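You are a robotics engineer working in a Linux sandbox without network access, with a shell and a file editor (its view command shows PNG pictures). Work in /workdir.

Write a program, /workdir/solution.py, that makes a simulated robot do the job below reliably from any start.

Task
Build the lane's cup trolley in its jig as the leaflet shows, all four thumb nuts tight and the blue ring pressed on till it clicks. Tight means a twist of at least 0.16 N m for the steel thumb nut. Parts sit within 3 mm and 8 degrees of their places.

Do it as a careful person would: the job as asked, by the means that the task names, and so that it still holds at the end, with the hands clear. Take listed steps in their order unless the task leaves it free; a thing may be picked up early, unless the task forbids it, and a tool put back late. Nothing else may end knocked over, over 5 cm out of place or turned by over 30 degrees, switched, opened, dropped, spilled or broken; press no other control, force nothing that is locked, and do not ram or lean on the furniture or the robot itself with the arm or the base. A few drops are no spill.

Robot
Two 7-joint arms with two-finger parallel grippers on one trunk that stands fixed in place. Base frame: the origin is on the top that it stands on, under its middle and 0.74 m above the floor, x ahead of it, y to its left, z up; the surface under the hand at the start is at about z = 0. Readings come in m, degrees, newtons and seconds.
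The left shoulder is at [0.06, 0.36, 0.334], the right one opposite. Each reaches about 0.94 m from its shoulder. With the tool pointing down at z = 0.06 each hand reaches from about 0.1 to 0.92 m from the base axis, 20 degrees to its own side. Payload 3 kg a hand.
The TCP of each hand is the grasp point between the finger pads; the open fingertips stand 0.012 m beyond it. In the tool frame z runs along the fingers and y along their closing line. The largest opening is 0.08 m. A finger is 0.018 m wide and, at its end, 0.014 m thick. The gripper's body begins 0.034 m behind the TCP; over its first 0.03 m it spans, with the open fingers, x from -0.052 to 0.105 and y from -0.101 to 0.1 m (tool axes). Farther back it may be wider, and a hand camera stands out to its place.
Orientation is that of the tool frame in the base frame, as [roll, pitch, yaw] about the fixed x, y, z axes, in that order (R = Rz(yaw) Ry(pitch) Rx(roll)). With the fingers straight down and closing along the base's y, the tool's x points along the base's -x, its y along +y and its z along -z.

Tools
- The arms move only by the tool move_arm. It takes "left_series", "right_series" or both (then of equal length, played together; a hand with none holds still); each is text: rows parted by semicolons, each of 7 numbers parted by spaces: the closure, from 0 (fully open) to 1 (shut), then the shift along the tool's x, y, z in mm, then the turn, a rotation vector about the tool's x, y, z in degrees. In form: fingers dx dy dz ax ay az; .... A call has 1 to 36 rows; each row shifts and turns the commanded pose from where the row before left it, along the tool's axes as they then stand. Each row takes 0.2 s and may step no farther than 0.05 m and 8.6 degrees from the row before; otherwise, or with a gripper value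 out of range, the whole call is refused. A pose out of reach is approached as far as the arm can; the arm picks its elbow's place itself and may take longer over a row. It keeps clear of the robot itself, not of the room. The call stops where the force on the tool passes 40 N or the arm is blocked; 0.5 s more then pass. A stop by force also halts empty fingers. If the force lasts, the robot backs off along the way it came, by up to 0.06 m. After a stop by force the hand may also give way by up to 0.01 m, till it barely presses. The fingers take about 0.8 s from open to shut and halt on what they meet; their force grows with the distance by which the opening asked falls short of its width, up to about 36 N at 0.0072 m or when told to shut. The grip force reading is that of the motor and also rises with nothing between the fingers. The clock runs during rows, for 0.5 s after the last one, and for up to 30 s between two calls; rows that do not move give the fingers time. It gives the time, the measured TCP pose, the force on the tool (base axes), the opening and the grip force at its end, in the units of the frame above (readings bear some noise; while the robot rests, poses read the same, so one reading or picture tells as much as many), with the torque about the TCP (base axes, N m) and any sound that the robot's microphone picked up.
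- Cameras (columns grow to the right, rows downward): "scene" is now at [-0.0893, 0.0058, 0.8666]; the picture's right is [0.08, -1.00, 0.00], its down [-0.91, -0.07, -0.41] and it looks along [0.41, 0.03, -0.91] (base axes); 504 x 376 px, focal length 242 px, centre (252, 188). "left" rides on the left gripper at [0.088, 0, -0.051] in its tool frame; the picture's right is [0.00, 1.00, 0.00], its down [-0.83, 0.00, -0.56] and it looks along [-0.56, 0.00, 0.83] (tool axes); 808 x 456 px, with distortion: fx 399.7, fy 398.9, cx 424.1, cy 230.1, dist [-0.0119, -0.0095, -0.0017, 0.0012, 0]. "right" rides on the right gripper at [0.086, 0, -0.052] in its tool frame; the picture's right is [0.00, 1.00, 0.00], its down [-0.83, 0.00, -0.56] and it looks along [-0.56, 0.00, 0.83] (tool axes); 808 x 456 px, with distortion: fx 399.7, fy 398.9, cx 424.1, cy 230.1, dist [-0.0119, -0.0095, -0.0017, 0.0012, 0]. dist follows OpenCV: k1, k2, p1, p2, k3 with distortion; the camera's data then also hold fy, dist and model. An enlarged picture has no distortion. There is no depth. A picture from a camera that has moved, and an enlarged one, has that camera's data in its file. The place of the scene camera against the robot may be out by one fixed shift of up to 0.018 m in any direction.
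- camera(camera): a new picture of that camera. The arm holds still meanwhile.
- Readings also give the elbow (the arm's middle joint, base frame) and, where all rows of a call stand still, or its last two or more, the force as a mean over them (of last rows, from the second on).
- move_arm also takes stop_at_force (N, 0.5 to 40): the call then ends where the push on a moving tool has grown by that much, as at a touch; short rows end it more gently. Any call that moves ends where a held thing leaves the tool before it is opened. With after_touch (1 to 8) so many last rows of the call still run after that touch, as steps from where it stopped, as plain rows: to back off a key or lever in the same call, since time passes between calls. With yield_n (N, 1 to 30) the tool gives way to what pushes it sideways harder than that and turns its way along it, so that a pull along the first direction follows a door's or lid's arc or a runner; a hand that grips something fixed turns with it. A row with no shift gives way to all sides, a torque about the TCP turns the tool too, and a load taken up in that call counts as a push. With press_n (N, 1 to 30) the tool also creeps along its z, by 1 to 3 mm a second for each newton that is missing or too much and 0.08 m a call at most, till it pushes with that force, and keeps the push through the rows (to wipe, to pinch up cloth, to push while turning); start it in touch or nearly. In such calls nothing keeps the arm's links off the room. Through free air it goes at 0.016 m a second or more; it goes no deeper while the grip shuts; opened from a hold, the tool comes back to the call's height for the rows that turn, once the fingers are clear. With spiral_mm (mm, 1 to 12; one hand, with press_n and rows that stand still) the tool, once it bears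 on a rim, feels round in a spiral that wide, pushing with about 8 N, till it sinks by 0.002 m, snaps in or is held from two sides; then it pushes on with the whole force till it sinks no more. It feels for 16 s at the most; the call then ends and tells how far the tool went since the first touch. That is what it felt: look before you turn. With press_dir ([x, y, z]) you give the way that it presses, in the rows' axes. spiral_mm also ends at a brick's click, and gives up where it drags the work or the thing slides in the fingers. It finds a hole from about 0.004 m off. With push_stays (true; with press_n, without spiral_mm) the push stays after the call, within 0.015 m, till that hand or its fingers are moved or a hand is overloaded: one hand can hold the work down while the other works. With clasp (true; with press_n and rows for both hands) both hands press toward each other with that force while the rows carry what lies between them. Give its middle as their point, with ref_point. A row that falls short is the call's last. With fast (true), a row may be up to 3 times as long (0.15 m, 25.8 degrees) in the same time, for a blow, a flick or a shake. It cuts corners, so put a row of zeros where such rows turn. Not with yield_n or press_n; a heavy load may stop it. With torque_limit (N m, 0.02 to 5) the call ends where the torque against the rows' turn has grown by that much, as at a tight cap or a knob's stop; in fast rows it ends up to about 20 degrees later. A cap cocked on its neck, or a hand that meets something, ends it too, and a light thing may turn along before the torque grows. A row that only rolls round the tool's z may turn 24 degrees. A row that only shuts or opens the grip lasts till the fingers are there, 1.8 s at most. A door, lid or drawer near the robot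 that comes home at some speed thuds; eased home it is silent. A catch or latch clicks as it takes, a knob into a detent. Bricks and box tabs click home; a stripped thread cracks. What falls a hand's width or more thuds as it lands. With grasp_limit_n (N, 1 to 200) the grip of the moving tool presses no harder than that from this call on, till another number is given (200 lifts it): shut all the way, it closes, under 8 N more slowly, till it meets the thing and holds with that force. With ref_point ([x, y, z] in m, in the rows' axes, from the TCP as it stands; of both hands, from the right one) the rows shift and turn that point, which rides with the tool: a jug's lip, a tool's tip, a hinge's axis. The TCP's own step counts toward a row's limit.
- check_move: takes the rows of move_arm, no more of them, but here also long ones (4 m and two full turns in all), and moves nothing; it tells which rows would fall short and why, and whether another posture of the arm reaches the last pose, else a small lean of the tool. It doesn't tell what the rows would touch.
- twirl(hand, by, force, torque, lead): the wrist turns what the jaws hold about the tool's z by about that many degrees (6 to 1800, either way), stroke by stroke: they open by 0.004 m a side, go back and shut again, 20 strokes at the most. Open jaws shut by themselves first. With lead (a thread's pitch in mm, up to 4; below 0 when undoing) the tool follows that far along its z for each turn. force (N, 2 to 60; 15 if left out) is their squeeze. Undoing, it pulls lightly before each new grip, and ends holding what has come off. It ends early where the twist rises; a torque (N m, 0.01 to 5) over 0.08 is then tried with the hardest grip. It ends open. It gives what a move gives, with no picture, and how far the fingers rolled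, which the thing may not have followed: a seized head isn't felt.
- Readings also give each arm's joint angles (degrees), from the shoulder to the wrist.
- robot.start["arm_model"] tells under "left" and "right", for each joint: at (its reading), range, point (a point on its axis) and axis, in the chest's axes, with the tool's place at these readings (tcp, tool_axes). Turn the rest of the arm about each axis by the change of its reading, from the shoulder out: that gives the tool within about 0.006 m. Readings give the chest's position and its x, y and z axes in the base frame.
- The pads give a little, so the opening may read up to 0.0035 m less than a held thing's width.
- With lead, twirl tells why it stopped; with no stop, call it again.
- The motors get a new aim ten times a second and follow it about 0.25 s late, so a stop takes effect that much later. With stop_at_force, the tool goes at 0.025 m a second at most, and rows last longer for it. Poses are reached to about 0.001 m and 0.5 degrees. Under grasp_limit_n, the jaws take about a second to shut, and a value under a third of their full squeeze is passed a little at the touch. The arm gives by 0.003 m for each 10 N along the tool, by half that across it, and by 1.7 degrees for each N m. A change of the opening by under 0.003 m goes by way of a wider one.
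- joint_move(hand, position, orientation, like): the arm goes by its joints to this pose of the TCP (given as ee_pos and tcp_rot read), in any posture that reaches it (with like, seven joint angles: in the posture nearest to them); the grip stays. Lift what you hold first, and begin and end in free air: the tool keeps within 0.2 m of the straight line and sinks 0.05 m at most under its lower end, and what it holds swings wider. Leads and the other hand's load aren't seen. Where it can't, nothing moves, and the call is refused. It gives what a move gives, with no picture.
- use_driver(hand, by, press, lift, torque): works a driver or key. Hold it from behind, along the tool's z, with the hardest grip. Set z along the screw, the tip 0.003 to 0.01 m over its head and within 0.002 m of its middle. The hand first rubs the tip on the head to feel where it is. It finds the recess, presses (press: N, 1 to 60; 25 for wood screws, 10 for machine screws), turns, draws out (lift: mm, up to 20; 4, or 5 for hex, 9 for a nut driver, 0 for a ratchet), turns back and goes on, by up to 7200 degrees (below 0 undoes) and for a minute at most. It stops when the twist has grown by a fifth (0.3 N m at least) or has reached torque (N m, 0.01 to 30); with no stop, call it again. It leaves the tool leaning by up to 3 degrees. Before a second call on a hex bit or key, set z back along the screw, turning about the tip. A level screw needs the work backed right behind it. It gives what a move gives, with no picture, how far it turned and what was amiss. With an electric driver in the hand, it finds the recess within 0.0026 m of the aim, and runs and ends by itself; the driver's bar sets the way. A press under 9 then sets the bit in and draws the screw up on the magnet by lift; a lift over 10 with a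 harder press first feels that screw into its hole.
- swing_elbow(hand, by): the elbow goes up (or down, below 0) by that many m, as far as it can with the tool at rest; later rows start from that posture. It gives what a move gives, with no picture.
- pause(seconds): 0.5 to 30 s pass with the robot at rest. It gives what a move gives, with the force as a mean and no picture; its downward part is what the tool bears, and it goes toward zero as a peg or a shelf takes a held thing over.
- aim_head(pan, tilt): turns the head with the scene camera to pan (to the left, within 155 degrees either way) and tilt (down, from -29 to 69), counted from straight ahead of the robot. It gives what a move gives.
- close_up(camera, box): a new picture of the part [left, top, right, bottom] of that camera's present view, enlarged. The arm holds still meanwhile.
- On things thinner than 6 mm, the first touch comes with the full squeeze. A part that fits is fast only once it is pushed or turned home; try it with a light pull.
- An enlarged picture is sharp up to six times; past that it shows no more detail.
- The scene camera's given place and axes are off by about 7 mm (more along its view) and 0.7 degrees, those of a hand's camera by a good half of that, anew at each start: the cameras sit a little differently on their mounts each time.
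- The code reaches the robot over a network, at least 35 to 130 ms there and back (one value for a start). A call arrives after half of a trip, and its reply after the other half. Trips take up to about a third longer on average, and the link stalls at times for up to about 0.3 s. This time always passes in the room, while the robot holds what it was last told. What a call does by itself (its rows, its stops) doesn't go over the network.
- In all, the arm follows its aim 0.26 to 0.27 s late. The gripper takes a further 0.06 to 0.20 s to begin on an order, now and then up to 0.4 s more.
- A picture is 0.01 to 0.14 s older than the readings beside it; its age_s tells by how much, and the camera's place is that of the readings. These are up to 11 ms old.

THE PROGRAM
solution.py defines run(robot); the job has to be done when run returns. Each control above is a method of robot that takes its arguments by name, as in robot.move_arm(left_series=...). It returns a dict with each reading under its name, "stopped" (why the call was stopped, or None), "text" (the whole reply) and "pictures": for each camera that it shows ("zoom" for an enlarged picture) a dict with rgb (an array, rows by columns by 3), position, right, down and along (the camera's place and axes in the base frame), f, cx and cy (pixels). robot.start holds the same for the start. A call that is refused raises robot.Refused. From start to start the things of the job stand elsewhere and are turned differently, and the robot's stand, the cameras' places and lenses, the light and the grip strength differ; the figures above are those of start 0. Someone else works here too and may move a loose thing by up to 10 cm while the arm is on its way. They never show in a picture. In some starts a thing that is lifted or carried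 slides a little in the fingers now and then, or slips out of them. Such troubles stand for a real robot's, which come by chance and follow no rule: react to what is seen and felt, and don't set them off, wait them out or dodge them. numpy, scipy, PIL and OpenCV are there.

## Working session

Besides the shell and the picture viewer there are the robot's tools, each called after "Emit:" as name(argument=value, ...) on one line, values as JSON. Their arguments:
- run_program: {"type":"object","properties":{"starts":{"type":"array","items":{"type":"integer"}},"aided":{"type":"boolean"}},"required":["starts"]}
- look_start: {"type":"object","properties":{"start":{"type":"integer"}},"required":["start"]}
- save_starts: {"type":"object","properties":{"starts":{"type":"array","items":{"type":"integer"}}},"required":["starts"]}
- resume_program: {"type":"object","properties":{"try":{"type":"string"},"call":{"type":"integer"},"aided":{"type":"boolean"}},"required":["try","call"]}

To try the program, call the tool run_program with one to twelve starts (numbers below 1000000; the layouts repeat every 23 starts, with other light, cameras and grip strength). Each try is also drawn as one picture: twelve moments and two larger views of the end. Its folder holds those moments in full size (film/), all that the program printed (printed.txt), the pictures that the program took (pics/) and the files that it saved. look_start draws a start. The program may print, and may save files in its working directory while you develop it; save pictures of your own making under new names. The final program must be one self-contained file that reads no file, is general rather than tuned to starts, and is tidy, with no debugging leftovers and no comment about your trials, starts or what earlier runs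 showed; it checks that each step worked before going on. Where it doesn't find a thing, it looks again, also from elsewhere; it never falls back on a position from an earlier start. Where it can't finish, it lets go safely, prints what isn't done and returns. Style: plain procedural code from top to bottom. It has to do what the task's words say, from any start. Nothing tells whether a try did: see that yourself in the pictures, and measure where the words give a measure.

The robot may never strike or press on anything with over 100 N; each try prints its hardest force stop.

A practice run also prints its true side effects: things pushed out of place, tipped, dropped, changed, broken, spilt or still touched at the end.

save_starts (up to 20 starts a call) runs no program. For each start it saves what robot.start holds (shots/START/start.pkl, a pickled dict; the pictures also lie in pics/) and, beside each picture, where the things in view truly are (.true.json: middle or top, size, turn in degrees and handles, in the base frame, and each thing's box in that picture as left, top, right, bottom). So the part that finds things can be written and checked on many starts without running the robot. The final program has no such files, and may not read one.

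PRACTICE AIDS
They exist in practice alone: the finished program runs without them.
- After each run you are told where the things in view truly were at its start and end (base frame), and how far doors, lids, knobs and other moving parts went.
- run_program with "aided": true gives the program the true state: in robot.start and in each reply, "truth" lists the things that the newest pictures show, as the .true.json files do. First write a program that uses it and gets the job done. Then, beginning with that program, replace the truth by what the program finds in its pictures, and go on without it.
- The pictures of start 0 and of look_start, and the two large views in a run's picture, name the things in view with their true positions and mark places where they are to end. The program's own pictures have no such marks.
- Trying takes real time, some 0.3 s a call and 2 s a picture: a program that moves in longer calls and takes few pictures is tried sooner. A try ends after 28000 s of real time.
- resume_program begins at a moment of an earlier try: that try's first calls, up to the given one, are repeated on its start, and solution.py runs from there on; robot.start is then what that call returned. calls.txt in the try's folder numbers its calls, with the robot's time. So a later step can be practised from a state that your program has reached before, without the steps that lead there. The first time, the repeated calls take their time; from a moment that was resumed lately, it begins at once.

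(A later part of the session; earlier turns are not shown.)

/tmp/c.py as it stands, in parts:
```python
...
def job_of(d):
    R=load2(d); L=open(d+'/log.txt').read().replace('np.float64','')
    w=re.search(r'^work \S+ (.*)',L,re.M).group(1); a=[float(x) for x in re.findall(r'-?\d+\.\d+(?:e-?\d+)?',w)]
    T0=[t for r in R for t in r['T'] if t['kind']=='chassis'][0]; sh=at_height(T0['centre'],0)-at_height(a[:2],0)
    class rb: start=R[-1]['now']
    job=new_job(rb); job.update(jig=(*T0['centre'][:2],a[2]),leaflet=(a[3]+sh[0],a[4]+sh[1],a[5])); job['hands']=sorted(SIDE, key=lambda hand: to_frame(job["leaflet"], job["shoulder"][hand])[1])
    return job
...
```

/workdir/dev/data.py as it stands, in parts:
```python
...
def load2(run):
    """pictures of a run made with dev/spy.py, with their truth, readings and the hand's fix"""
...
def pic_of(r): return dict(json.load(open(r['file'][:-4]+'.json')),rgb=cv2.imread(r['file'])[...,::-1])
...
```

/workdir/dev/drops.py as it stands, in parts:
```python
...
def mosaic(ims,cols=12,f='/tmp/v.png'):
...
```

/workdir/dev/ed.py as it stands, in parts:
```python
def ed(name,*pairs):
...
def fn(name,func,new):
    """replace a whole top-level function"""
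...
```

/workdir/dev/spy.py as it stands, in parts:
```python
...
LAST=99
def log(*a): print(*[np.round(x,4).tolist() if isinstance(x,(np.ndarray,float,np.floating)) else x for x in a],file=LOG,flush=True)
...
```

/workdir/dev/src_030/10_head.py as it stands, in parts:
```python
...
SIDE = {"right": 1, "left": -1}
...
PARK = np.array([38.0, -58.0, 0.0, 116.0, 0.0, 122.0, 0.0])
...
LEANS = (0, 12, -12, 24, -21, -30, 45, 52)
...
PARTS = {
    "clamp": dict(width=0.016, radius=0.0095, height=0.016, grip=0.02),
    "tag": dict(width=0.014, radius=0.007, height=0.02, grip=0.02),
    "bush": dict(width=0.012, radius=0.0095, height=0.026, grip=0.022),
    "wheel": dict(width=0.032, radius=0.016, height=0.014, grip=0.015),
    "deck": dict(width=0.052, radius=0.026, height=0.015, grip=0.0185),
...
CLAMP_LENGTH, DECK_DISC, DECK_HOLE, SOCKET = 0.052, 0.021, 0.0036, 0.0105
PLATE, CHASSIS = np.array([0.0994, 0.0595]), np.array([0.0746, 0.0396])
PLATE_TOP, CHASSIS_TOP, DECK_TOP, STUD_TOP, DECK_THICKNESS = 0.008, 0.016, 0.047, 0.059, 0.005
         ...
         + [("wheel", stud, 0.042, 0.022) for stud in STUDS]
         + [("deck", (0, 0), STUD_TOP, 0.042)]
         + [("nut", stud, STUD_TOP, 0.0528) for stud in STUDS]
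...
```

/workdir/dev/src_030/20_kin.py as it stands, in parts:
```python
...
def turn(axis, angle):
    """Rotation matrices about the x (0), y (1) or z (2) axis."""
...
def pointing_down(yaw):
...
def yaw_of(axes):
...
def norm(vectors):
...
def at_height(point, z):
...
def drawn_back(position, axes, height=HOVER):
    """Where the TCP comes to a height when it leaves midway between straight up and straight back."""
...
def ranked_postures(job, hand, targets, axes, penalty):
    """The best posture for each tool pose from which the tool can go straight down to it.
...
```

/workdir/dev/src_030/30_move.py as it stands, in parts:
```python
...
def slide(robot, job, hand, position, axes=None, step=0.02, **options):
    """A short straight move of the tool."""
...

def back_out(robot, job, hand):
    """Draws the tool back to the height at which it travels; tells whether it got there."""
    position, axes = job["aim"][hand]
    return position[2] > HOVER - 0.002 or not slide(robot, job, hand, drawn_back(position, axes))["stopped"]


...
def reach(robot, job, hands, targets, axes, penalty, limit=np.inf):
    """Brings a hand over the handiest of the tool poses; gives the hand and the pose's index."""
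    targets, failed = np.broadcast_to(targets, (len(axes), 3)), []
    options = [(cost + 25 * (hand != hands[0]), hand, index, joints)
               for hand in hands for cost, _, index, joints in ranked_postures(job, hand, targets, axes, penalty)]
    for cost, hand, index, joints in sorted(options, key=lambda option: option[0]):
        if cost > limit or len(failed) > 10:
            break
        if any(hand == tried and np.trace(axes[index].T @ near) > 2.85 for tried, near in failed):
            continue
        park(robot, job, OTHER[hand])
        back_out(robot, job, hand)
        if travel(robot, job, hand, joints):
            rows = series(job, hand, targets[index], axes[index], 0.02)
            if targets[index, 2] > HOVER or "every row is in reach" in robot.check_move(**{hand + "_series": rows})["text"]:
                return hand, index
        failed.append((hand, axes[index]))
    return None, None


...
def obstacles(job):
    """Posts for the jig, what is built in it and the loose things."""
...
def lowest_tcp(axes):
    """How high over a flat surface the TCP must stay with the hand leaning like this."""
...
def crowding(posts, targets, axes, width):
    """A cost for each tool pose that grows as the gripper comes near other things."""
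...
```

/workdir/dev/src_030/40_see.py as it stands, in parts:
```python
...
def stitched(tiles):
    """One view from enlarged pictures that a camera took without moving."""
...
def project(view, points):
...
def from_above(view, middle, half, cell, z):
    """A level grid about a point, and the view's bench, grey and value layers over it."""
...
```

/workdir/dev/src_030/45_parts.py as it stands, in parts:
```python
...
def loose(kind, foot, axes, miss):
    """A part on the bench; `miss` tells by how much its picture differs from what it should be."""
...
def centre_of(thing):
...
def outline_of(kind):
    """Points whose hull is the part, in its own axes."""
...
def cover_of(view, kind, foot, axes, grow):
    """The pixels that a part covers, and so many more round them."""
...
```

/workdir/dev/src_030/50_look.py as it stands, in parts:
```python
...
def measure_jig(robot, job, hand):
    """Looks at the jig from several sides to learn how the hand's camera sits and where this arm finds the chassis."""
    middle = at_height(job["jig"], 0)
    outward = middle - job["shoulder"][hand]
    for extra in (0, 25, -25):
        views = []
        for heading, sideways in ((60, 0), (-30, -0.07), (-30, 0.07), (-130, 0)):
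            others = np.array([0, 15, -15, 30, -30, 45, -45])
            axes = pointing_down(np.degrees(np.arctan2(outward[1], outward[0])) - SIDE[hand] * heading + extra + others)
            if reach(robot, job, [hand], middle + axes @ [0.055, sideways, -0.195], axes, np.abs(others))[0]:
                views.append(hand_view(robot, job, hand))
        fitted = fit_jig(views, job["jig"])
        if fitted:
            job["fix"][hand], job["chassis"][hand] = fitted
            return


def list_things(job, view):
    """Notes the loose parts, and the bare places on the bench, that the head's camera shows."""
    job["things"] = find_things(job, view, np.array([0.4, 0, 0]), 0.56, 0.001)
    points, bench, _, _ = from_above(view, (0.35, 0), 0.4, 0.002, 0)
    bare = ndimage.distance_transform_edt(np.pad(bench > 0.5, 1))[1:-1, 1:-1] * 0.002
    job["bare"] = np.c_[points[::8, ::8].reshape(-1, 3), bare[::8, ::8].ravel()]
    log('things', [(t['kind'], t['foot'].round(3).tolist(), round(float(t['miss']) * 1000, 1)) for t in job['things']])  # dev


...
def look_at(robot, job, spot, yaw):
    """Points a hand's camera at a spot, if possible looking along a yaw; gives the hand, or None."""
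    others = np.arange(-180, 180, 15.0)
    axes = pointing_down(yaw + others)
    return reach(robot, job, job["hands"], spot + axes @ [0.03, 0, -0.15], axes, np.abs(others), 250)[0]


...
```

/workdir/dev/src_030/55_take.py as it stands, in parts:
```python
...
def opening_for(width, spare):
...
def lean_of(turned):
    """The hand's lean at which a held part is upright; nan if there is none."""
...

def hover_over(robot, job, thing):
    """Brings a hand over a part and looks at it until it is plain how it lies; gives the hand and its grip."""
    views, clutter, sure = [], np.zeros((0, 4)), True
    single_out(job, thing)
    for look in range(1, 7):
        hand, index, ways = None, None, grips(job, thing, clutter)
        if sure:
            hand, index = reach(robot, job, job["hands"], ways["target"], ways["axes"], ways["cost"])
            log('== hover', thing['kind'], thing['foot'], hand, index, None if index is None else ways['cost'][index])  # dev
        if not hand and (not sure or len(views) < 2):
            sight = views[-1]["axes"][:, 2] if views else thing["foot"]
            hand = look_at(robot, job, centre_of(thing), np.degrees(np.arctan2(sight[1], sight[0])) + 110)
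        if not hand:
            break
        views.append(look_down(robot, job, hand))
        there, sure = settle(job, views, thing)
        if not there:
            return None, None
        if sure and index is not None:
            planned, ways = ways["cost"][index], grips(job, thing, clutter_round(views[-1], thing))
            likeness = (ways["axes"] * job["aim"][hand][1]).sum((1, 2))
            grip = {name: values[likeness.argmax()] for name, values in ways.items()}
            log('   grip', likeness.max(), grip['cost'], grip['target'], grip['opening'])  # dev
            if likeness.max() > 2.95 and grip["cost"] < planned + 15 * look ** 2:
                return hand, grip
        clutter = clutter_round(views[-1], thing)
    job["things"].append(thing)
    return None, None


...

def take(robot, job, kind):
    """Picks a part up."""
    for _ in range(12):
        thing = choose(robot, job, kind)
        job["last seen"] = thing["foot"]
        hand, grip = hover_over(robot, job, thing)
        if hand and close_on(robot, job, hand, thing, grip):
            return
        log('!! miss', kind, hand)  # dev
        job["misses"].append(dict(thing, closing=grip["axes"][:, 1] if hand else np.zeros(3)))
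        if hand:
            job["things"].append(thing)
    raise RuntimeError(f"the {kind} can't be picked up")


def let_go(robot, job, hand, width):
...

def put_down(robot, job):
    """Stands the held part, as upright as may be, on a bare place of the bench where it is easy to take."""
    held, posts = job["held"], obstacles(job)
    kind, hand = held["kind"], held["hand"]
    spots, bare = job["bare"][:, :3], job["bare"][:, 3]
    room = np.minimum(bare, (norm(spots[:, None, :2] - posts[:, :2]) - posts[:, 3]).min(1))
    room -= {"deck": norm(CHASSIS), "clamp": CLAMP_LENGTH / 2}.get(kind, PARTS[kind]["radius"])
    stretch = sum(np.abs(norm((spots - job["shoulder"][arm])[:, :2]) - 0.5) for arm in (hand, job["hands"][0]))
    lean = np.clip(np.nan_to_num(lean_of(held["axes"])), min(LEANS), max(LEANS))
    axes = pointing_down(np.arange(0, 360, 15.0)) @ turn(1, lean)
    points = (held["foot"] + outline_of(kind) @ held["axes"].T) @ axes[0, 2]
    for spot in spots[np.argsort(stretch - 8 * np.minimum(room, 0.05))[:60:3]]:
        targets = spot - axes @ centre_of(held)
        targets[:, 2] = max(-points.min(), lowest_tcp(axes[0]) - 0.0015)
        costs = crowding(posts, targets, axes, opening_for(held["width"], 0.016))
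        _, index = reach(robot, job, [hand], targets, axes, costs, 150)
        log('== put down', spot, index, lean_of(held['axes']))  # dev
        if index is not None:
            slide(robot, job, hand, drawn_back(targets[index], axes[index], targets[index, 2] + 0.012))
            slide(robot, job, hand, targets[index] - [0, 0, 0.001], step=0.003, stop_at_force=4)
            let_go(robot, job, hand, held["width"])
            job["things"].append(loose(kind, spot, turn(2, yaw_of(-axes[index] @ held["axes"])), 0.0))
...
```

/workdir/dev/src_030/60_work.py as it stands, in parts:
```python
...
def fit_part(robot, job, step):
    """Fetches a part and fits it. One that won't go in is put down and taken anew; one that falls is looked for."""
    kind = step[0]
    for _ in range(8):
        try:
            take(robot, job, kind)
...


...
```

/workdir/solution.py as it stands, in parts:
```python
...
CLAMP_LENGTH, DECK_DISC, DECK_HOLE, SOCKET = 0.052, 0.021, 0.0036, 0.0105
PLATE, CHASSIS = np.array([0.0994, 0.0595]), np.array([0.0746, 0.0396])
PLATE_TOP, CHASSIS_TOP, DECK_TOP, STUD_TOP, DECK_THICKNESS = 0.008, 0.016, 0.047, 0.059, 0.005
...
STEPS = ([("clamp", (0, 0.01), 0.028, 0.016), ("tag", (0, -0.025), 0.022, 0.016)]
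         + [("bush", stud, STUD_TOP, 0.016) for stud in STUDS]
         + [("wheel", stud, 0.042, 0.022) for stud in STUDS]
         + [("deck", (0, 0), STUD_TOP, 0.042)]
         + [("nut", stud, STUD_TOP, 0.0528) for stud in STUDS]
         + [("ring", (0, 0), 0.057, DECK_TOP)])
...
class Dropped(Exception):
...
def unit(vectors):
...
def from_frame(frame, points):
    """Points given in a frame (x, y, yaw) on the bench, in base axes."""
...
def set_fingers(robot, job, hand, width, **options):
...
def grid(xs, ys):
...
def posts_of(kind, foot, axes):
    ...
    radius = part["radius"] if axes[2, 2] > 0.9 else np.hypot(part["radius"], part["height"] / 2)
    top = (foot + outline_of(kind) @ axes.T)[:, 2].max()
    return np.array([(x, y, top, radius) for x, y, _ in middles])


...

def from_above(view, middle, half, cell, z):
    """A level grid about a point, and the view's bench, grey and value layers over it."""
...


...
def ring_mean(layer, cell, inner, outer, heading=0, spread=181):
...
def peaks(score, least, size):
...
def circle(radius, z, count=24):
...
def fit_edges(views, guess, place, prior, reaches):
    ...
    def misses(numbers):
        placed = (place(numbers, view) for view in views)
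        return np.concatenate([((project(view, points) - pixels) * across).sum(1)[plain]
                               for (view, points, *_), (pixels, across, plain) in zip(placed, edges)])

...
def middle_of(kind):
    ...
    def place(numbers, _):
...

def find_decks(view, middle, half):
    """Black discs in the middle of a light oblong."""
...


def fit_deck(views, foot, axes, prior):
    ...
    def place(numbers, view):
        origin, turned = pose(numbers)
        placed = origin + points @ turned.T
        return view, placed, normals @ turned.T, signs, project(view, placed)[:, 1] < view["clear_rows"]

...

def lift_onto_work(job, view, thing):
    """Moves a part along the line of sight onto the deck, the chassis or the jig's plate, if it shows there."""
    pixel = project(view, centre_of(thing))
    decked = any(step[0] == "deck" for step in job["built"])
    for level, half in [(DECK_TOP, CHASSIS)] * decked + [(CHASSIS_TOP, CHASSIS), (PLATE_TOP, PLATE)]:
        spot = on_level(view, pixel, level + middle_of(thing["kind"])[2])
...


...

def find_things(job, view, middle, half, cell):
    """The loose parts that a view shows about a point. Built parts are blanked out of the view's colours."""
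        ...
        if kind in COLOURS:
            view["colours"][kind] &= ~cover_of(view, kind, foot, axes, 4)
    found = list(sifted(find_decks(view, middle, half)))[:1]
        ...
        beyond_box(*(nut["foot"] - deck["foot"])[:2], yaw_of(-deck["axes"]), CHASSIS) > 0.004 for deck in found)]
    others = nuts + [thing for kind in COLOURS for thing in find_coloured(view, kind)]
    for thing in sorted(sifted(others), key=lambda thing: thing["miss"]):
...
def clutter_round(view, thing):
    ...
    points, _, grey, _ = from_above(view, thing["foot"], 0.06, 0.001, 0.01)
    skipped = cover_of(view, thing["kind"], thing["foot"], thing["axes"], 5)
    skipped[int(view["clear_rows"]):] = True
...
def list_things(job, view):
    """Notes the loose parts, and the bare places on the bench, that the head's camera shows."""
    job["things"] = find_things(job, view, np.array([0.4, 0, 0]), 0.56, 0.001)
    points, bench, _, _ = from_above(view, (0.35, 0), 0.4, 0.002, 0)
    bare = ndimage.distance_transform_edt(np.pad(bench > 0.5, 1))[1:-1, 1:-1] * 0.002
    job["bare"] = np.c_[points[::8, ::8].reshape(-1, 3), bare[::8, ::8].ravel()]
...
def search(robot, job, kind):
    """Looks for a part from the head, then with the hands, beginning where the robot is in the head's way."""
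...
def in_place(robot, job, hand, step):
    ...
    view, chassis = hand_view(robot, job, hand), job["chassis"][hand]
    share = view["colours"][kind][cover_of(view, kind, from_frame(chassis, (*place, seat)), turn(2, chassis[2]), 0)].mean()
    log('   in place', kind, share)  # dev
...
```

```bash
cd /workdir; cat > /tmp/e.py <<'E'
exec(open('dev/ed.py').read())
ed('10','("deck", (0, 0), STUD_TOP, 0.042)','("deck", (0, 0), STUD_TOP, 0.0425)')
ed('30','''    """Brings a hand over the handiest of the tool poses; gives the hand and the pose's index."""''',
'''    """Brings one of some hands, each with its handicap, over the handiest tool pose; gives the hand and the pose's index."""''',
'cost + 25 * (hand != hands[0])','cost + hands[hand]')
ed('50','reach(robot, job, [hand], middle','reach(robot, job, {hand: 0}, middle',
'reach(robot, job, job["hands"], spot','reach(robot, job, dict(zip(job["hands"], (0, 25))), spot')
ed('55','def hover_over(robot, job, thing):','def hover_over(robot, job, hands, thing):','reach(robot, job, job["hands"], ways','reach(robot, job, hands, ways',
'def take(robot, job, kind):\n    """Picks a part up."""','def take(robot, job, hands, kind):\n    """Picks a part up with one of some hands, each with its handicap."""','hover_over(robot, job, thing)\n        if hand and','hover_over(robot, job, hands, thing)\n        if hand and')
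fn('55','put_down','''
def free_spots(job, kind, taker):
    """Bare places on the bench for a part, each with a cost that is low where a hand can take it with ease."""
    posts, spots, bare = obstacles(job), job["bare"][:, :3], job["bare"][:, 3]
    room = np.minimum(bare, (norm(spots[:, None, :2] - posts[:, :2]) - posts[:, 3]).min(1))
    room -= {"deck": norm(CHASSIS), "clamp": CLAMP_LENGTH / 2}.get(kind, PARTS[kind]["radius"])
    costs = 6000 * np.maximum(0, 0.045 - room) + 100 * norm(spots - at_height(job["jig"], 0))
    chosen, axes = [], pointing_down(np.arange(0, 360, 45.0))
    for spot, cost in sorted(zip(spots[room > 0.005], costs[room > 0.005]), key=lambda pair: pair[1]):
        if len(chosen) < 25 and all(norm(spot - other) > 0.05 for other, _ in chosen):
            ways = ranked_postures(job, taker, np.tile(spot + [0, 0, 0.016], (8, 1)), axes, np.zeros(8))
            chosen.append((spot, cost + np.mean(([way[0] for way in ways] + [200] * 4)[:4])))
    return chosen


def put_down(robot, job, taker):
    """Stands the held part, as upright as may be, on a bare place of the bench from where a hand is to take it."""
    held = job["held"]
    kind, hand, lean = held["kind"], held["hand"], np.clip(np.nan_to_num(lean_of(held["axes"])), min(LEANS), max(LEANS))
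    choices = [(spot, cost, yaw) for spot, cost in free_spots(job, kind, taker) for yaw in range(0, 360, 30)]
    spots, costs, yaws = map(np.array, zip(*choices))
    axes = pointing_down(yaws) @ turn(1, lean)
    targets = spots - axes @ centre_of(held)
    targets[:, 2] = max(-((held["foot"] + outline_of(kind) @ held["axes"].T) @ axes[0, 2]).min(), lowest_tcp(axes[0]) - 0.0015)
    costs = costs + crowding(obstacles(job), targets, axes, opening_for(held["width"], 0.016))
    _, index = reach(robot, job, {hand: 0}, targets, axes, costs)
    log('== put down', hand, taker, None if index is None else (spots[index], costs[index], costs.min()), lean_of(held['axes']))  # dev
    if index is None:
        raise RuntimeError(f"there is no place to put the {kind} down")
    slide(robot, job, hand, drawn_back(targets[index], axes[index], targets[index, 2] + 0.012))
    slide(robot, job, hand, targets[index] - [0, 0, 0.001], step=0.003, stop_at_force=4)
    let_go(robot, job, hand, held["width"])
    job["things"].append(loose(kind, spots[index], turn(2, yaw_of(-axes[index] @ held["axes"])), 0.0))
    job["last seen"] = spots[index]
    if not abs(lean_of(held["axes"]) - lean) < 1:
        job["upset"].add(kind)
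''')
ed('60','reach(robot, job, [hand], targets','reach(robot, job, {hand: 0}, targets',
'''    kind = step[0]
    for _ in range(8):''','''    kind = step[0]
    hands = dict(zip(job["hands"], (0, 150 if kind == "nut" else 25)))
    for _ in range(8):''','take(robot, job, kind)','take(robot, job, hands, kind)',
'''            back_out(robot, job, hand)
            put_down(robot, job)
''','''            elif abs(lean_of(job["held"]["axes"])) < 5:
                hands[hand] += 100
            back_out(robot, job, hand)
            put_down(robot, job, min(hands, key=hands.get))
''','''            put_down(robot, job)
    except''','''            put_down(robot, job, job["hands"][0])
    except''')
E
python3 /tmp/e.py; cat > /tmp/d.py <<'E'
exec(open('/tmp/c.py').read().split("if __name__")[0])
for d in ('030_start22','030_start25','030_start14'):
    job=job_of('runs/'+d); R=load2('runs/'+d); v=stitched([pic_of(r) for r in R[:6]]); list_things(job,v)
    job['now']=dict(job['now'],**{h+'_joint angles':PARK for h in SIDE})
    for kind,lean,hand in (('nut',0,'right'),('bush',52,'right'),('bush',52,'left'),('deck',0,'right')):
        t0=time.time(); S=free_spots(job,kind,'left'); t1=time.time()
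        choices=[(s,c,y) for s,c in S for y in range(0,360,30)]; spots,costs,yaws=map(np.array,zip(*choices)); axes=pointing_down(yaws)@turn(1,lean)
        o=ranked_postures(job,hand,spots+[0,0,.016],axes,costs+crowding(obstacles(job),spots+[0,0,.016],axes,.04))
        print(d,kind,hand,len(S),round(t1-t0,1),round(time.time()-t1,1),len(o),[(spots[k[2]][:2].round(2).tolist(),round(costs[k[2]]),round(k[0])) for k in o[:8:4]])
E
python3 /tmp/d.py
```

```text
030_start22 nut right 25 0.9 1.0 73 [([0.48, 0.26], 28, 41), ([0.48, 0.26], 28, 45)]
030_start22 bush right 25 0.9 0.4 8 [([0.27, -0.24], 56, 127), ([0.54, 0.34], 39, 286)]
030_start22 bush left 25 0.9 0.4 27 [([0.54, 0.34], 39, 54), ([0.61, 0.34], 43, 60)]
030_start22 deck right 5 0.2 0.1 8 [([0.14, 0.19], 410, 431), ([0.08, 0.18], 453, 498)]
030_start25 nut right 25 0.7 0.7 63 [([0.54, 0.14], 50, 63), ([0.54, 0.14], 50, 87)]
030_start25 bush right 25 1.0 0.6 16 [([0.25, -0.19], 50, 71), ([0.25, -0.26], 69, 128)]
030_start25 bush left 25 0.9 0.5 29 [([0.53, 0.34], 38, 49), ([0.62, 0.34], 44, 62)]
030_start25 deck right 6 0.3 0.1 14 [([0.09, 0.14], 398, 440), ([0.09, 0.14], 398, 451)]
030_start14 nut right 25 1.0 1.0 143 [([0.43, 0.29], 29, 43), ([0.43, 0.29], 29, 48)]
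030_start14 bush right 25 1.0 0.3 7 [([0.61, 0.26], 38, 122), ([0.05, 0.14], 232, 301)]
030_start14 bush left 25 1.0 0.5 36 [([0.41, 0.32], 34, 49), ([0.37, 0.29], 50, 62)]
030_start14 deck right 6 0.2 0.1 0 []
```

```bash
cd /workdir; cat > /tmp/e.py <<'E'
exec(open('dev/ed.py').read())
ed('50','''    points, bench, _, _ = from_above(view, (0.35, 0), 0.4, 0.002, 0)
''','''    covers = [cover_of(view, thing["kind"], thing["foot"], thing["axes"], 6) * (thing["kind"] != "deck") for thing in job["things"]]
    points, bench, _, _ = from_above(dict(view, bench=np.max([view["bench"], *covers], 0)), (0.35, 0), 0.4, 0.002, 0)
''')
E
python3 /tmp/e.py; python3 /tmp/d.py | grep deck; cat > /tmp/f.py <<'E'
exec(open('/tmp/c.py').read().split("if __name__")[0])
R=load2('runs/030_start25'); S=[r for r in R if r['cam']=='scene']; ims=[]
for k in range(6,len(S),6):
    v=stitched([pic_of(r) for r in S[k:k+6]]); p=project(v,np.array([.368,.127,.03])).astype(int); ims.append(cv2.resize(bgr(v)[p[1]-120:p[1]+120,p[0]-120:p[0]+120],(440,440),interpolation=cv2.INTER_CUBIC)); print(v['f'],v['rgb'].shape)
mosaic(ims,3)
E
python3 /tmp/f.py
```

```text
030_start22 deck right 5 0.2 0.1 8 [([0.14, 0.19], 410, 431), ([0.08, 0.18], 449, 494)]
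030_start25 deck right 6 0.2 0.1 14 [([0.09, 0.14], 398, 440), ([0.09, 0.14], 398, 451)]
030_start14 deck right 6 0.3 0.1 0 []
948.4 (713, 1311, 3)
948.4 (713, 1311, 3)
948.4 (713, 1311, 3)
```

View /tmp/v.png

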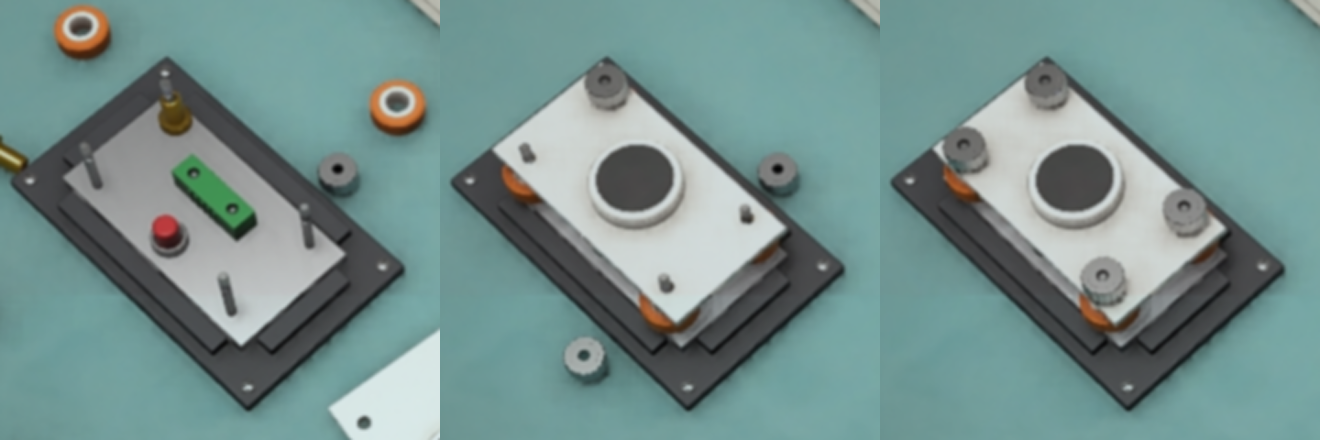

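```bash
cd /workdir; cat > /tmp/e.py <<'E'
exec(open('dev/ed.py').read())
fn('45','cover_of','''
def placed(kind, foot, axes):
    return foot + outline_of(kind) @ axes.T
''')
ed('40','''def from_above(''','''def cover_of(view, points, grow=0):
    """The pixels that the hull of some points covers, and so many more round them."""
    mask = np.zeros(view["value"].shape, np.uint8)
    cv2.fillConvexPoly(mask, cv2.convexHull(project(view, points).astype(np.int32)), 1)
    return cv2.dilate(mask, np.ones((2 * grow + 1,) * 2)) > 0


def from_above(''')
ed('45','cover_of(view, kind, foot, axes, 4)','cover_of(view, placed(kind, foot, axes), 4)','cover_of(view, thing["kind"], thing["foot"], thing["axes"], 5)','cover_of(view, placed(thing["kind"], thing["foot"], thing["axes"]), 5)',
'''        placed = origin + points @ turned.T
        return view, placed, normals @ turned.T, signs, project(view, placed)[:, 1] < view["clear_rows"]''','''        moved = origin + points @ turned.T
        return view, moved, normals @ turned.T, signs, project(view, moved)[:, 1] < view["clear_rows"]''',
'''    decked = any(step[0] == "deck" for step in job["built"])
    for level, half in [(DECK_TOP, CHASSIS)] * decked +''','''    for level, half in [(DECK_TOP, CHASSIS)] * has_deck(job) +''',
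'''def lift_onto_work(''','''def has_deck(job):
    return any(step[0] == "deck" for step in job["built"])


def lift_onto_work(''',
'''def find_decks(''','''def find_nuts_on_work(job, view):
    """Spots on the jig's plate, the deck and its black disc that are lighter or darker than the rest."""
    def cover(outline, heights, grow):
        return cover_of(view, from_frame(job["jig"], np.vstack([outline + [0, 0, z] for z in heights])), grow)

    plate, deck = (grid([-1, 1], [-1, 1]) * [*half, 0] for half in (PLATE, CHASSIS))
    boss_top = DECK_TOP - DECK_THICKNESS + PARTS["deck"]["height"]
    odd = np.zeros_like(view["value"])
    for surface in (cover(plate, [PLATE_TOP], 0) & ~cover(deck, [PLATE_TOP, DECK_TOP], 2),
                    cover(deck, [DECK_TOP], 0) & ~cover(circle(PARTS["deck"]["radius"], 0), [DECK_TOP, boss_top], 2),
                    cover(circle(DECK_DISC - 0.002, 0), [boss_top], 0)):
        if surface.any():
            odd[surface] = np.abs(np.log((view["value"][surface] + 0.05) / (np.median(view["value"][surface]) + 0.05))) > 0.17
    points, _, odd, _ = from_above(dict(view, grey=view["grey"] * odd), job["jig"], 0.16, 0.001, middle_of("nut")[2])
    score = ring_mean(odd, 0.001, 0, 0.01)
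    for at in peaks(score, 0.4, 24):
        yield loose("nut", at_height(points[at], 0), np.eye(3), 0.004 * (1 - score[at]))


def find_decks(''',
'def find_things(job, view, middle, half, cell):','def find_things(job, view, middle, half, cell, more=()):',
'others = nuts + [thing','others = nuts + list(more) + [thing')
ed('40','''        placed = (place(numbers, view) for view in views)''','''        models = (place(numbers, view) for view in views)''','zip(placed, edges)','zip(models, edges)')
ed('30','top = (foot + outline_of(kind) @ axes.T)[:, 2].max()','top = placed(kind, foot, axes)[:, 2].max()')
ed('50','''    job["things"] = find_things(job, view, np.array([0.4, 0, 0]), 0.56, 0.001)
    covers = [cover_of(view, thing["kind"], thing["foot"], thing["axes"], 6) * (thing["kind"] != "deck") for thing in job["things"]]
''','''    job["things"] = find_things(job, view, np.array([0.4, 0, 0]), 0.56, 0.001, find_nuts_on_work(job, view) if has_deck(job) else ())
    covers = [cover_of(view, placed(thing["kind"], thing["foot"], thing["axes"]), 6)
              for thing in job["things"] if thing["kind"] != "deck"]
''')
ed('55','-((held["foot"] + outline_of(kind) @ held["axes"].T) @ axes[0, 2]).min()','-(placed(kind, held["foot"], held["axes"]) @ axes[0, 2]).min()')
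ed('60','[cover_of(view, kind, from_frame(chassis, (*place, seat)), turn(2, chassis[2]), 0)]','[cover_of(view, placed(kind, from_frame(chassis, (*place, seat)), turn(2, chassis[2])))]')
E
python3 /tmp/e.py; cat > /tmp/f.py <<'E'
exec(open('/tmp/c.py').read().split("if __name__")[0])
R=load2('runs/030_start25'); S=[r for r in R if r['cam']=='scene']; job=job_of('runs/030_start25'); job['upset']={'nut'}
L=open('runs/030_start25/log.txt').read().replace('np.float64',''); a=[float(x) for x in re.findall(r'-?\d+\.\d+(?:e-?\d+)?',re.search(r'^work \S+ (.*)',L,re.M).group(1))]
for k in (12,18):
    v=stitched([pic_of(r) for r in S[k:k+6]]); v['place']+=at_height(job['jig'],0)-at_height(a[:2],0); job['built']=STEPS[:11]
    list_things(job,v); print([(t['kind'],t['foot'].round(3).tolist(),round(float(t['miss'])*1000,1)) for t in job['things']])
E
python3 /tmp/f.py; cat > dev/hook.py <<'E'
_bring_over=bring_over; _dropped=set(); _rng=None
def bring_over(robot,job,step):
    global _rng
    if _rng is None: _rng=np.random.default_rng(int(robot.start['left_ee_pos'][0]*1e4+robot.start['right_ee_pos'][0]*1e5))
    yaw=_bring_over(robot,job,step); n=len(job['built'])
    if yaw is not None and n not in _dropped:
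        _dropped.add(n)
        if _rng.random()<DROP.get(step[0],0):
            hand=job['held']['hand']; pos,axes=job['aim'][hand]; a=_rng.uniform(0,6.28); v=np.array([np.cos(a),np.sin(a),0])
            inward=unit(at_height(job['jig'],0)-at_height(pos,0))*(norm((at_height(job['jig'],0)-pos)[:2])>.02)
            slide(robot,job,hand,pos+(v+.7*inward)*_rng.uniform(0,.035)); log('!! forced',step[0])
            d=-axes.T@v*_rng.uniform(0,4); job['closure'][hand]=1-min(job['held']['width']+.006,.08)/.08
            robot.move_arm(**{hand+'_series':';'.join([f"{job['closure'][hand]:.3f} {d[0]:.1f} {d[1]:.1f} 0 0 0 0"]*3)})
            job['aim'][hand]=job['aim'][hand][0]+3*axes@d/1000,axes
            set_fingers(robot,job,hand,0)
    return yaw
DROP=dict(clamp=.4,tag=.4,bush=.2,wheel=.15,deck=0,nut=.3,ring=.5)


E
cat > build.sh <<'E'
#!/bin/sh
# build.sh dev [LAST] | drop [LAST] | final
cd /workdir
if [ "$1" = final ]; then cat src/[1-7]*.py | grep -v '# dev$' | sed 's/STEPS\[:LAST\]/STEPS/' > solution.py
else cat src/[1-6]*.py dev/spy.py $([ "$1" = drop ] && echo dev/hook.py) src/7*.py | sed "s/^LAST=99/LAST=${2:-99}/" > solution.py; fi
python3 -m py_compile solution.py; wc -l solution.py
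E
./build.sh drop; rm -rf dev/src_031; mkdir dev/src_031; cp src/* dev/src_031
```

```text
[('nut', [0.421, 0.143, 0.047], 0.0), ('nut', [0.128, 0.234, 0.0], 0.0), ('nut', [0.283, 0.153, 0.0], 0.0), ('nut', [0.398, 0.053, 0.0], 0.4), ('ring', [0.089, -0.129, 0.0], 0.8)]
[('nut', [0.303, 0.104, 0.047], 0.0), ('nut', [0.343, 0.065, 0.047], 0.0), ('nut', [0.39, 0.186, 0.047], 0.0), ('nut', [0.421, 0.143, 0.047], 0.0), ('ring', [0.286, -0.162, 0.0], 1.0)]
1628 solution.py
```

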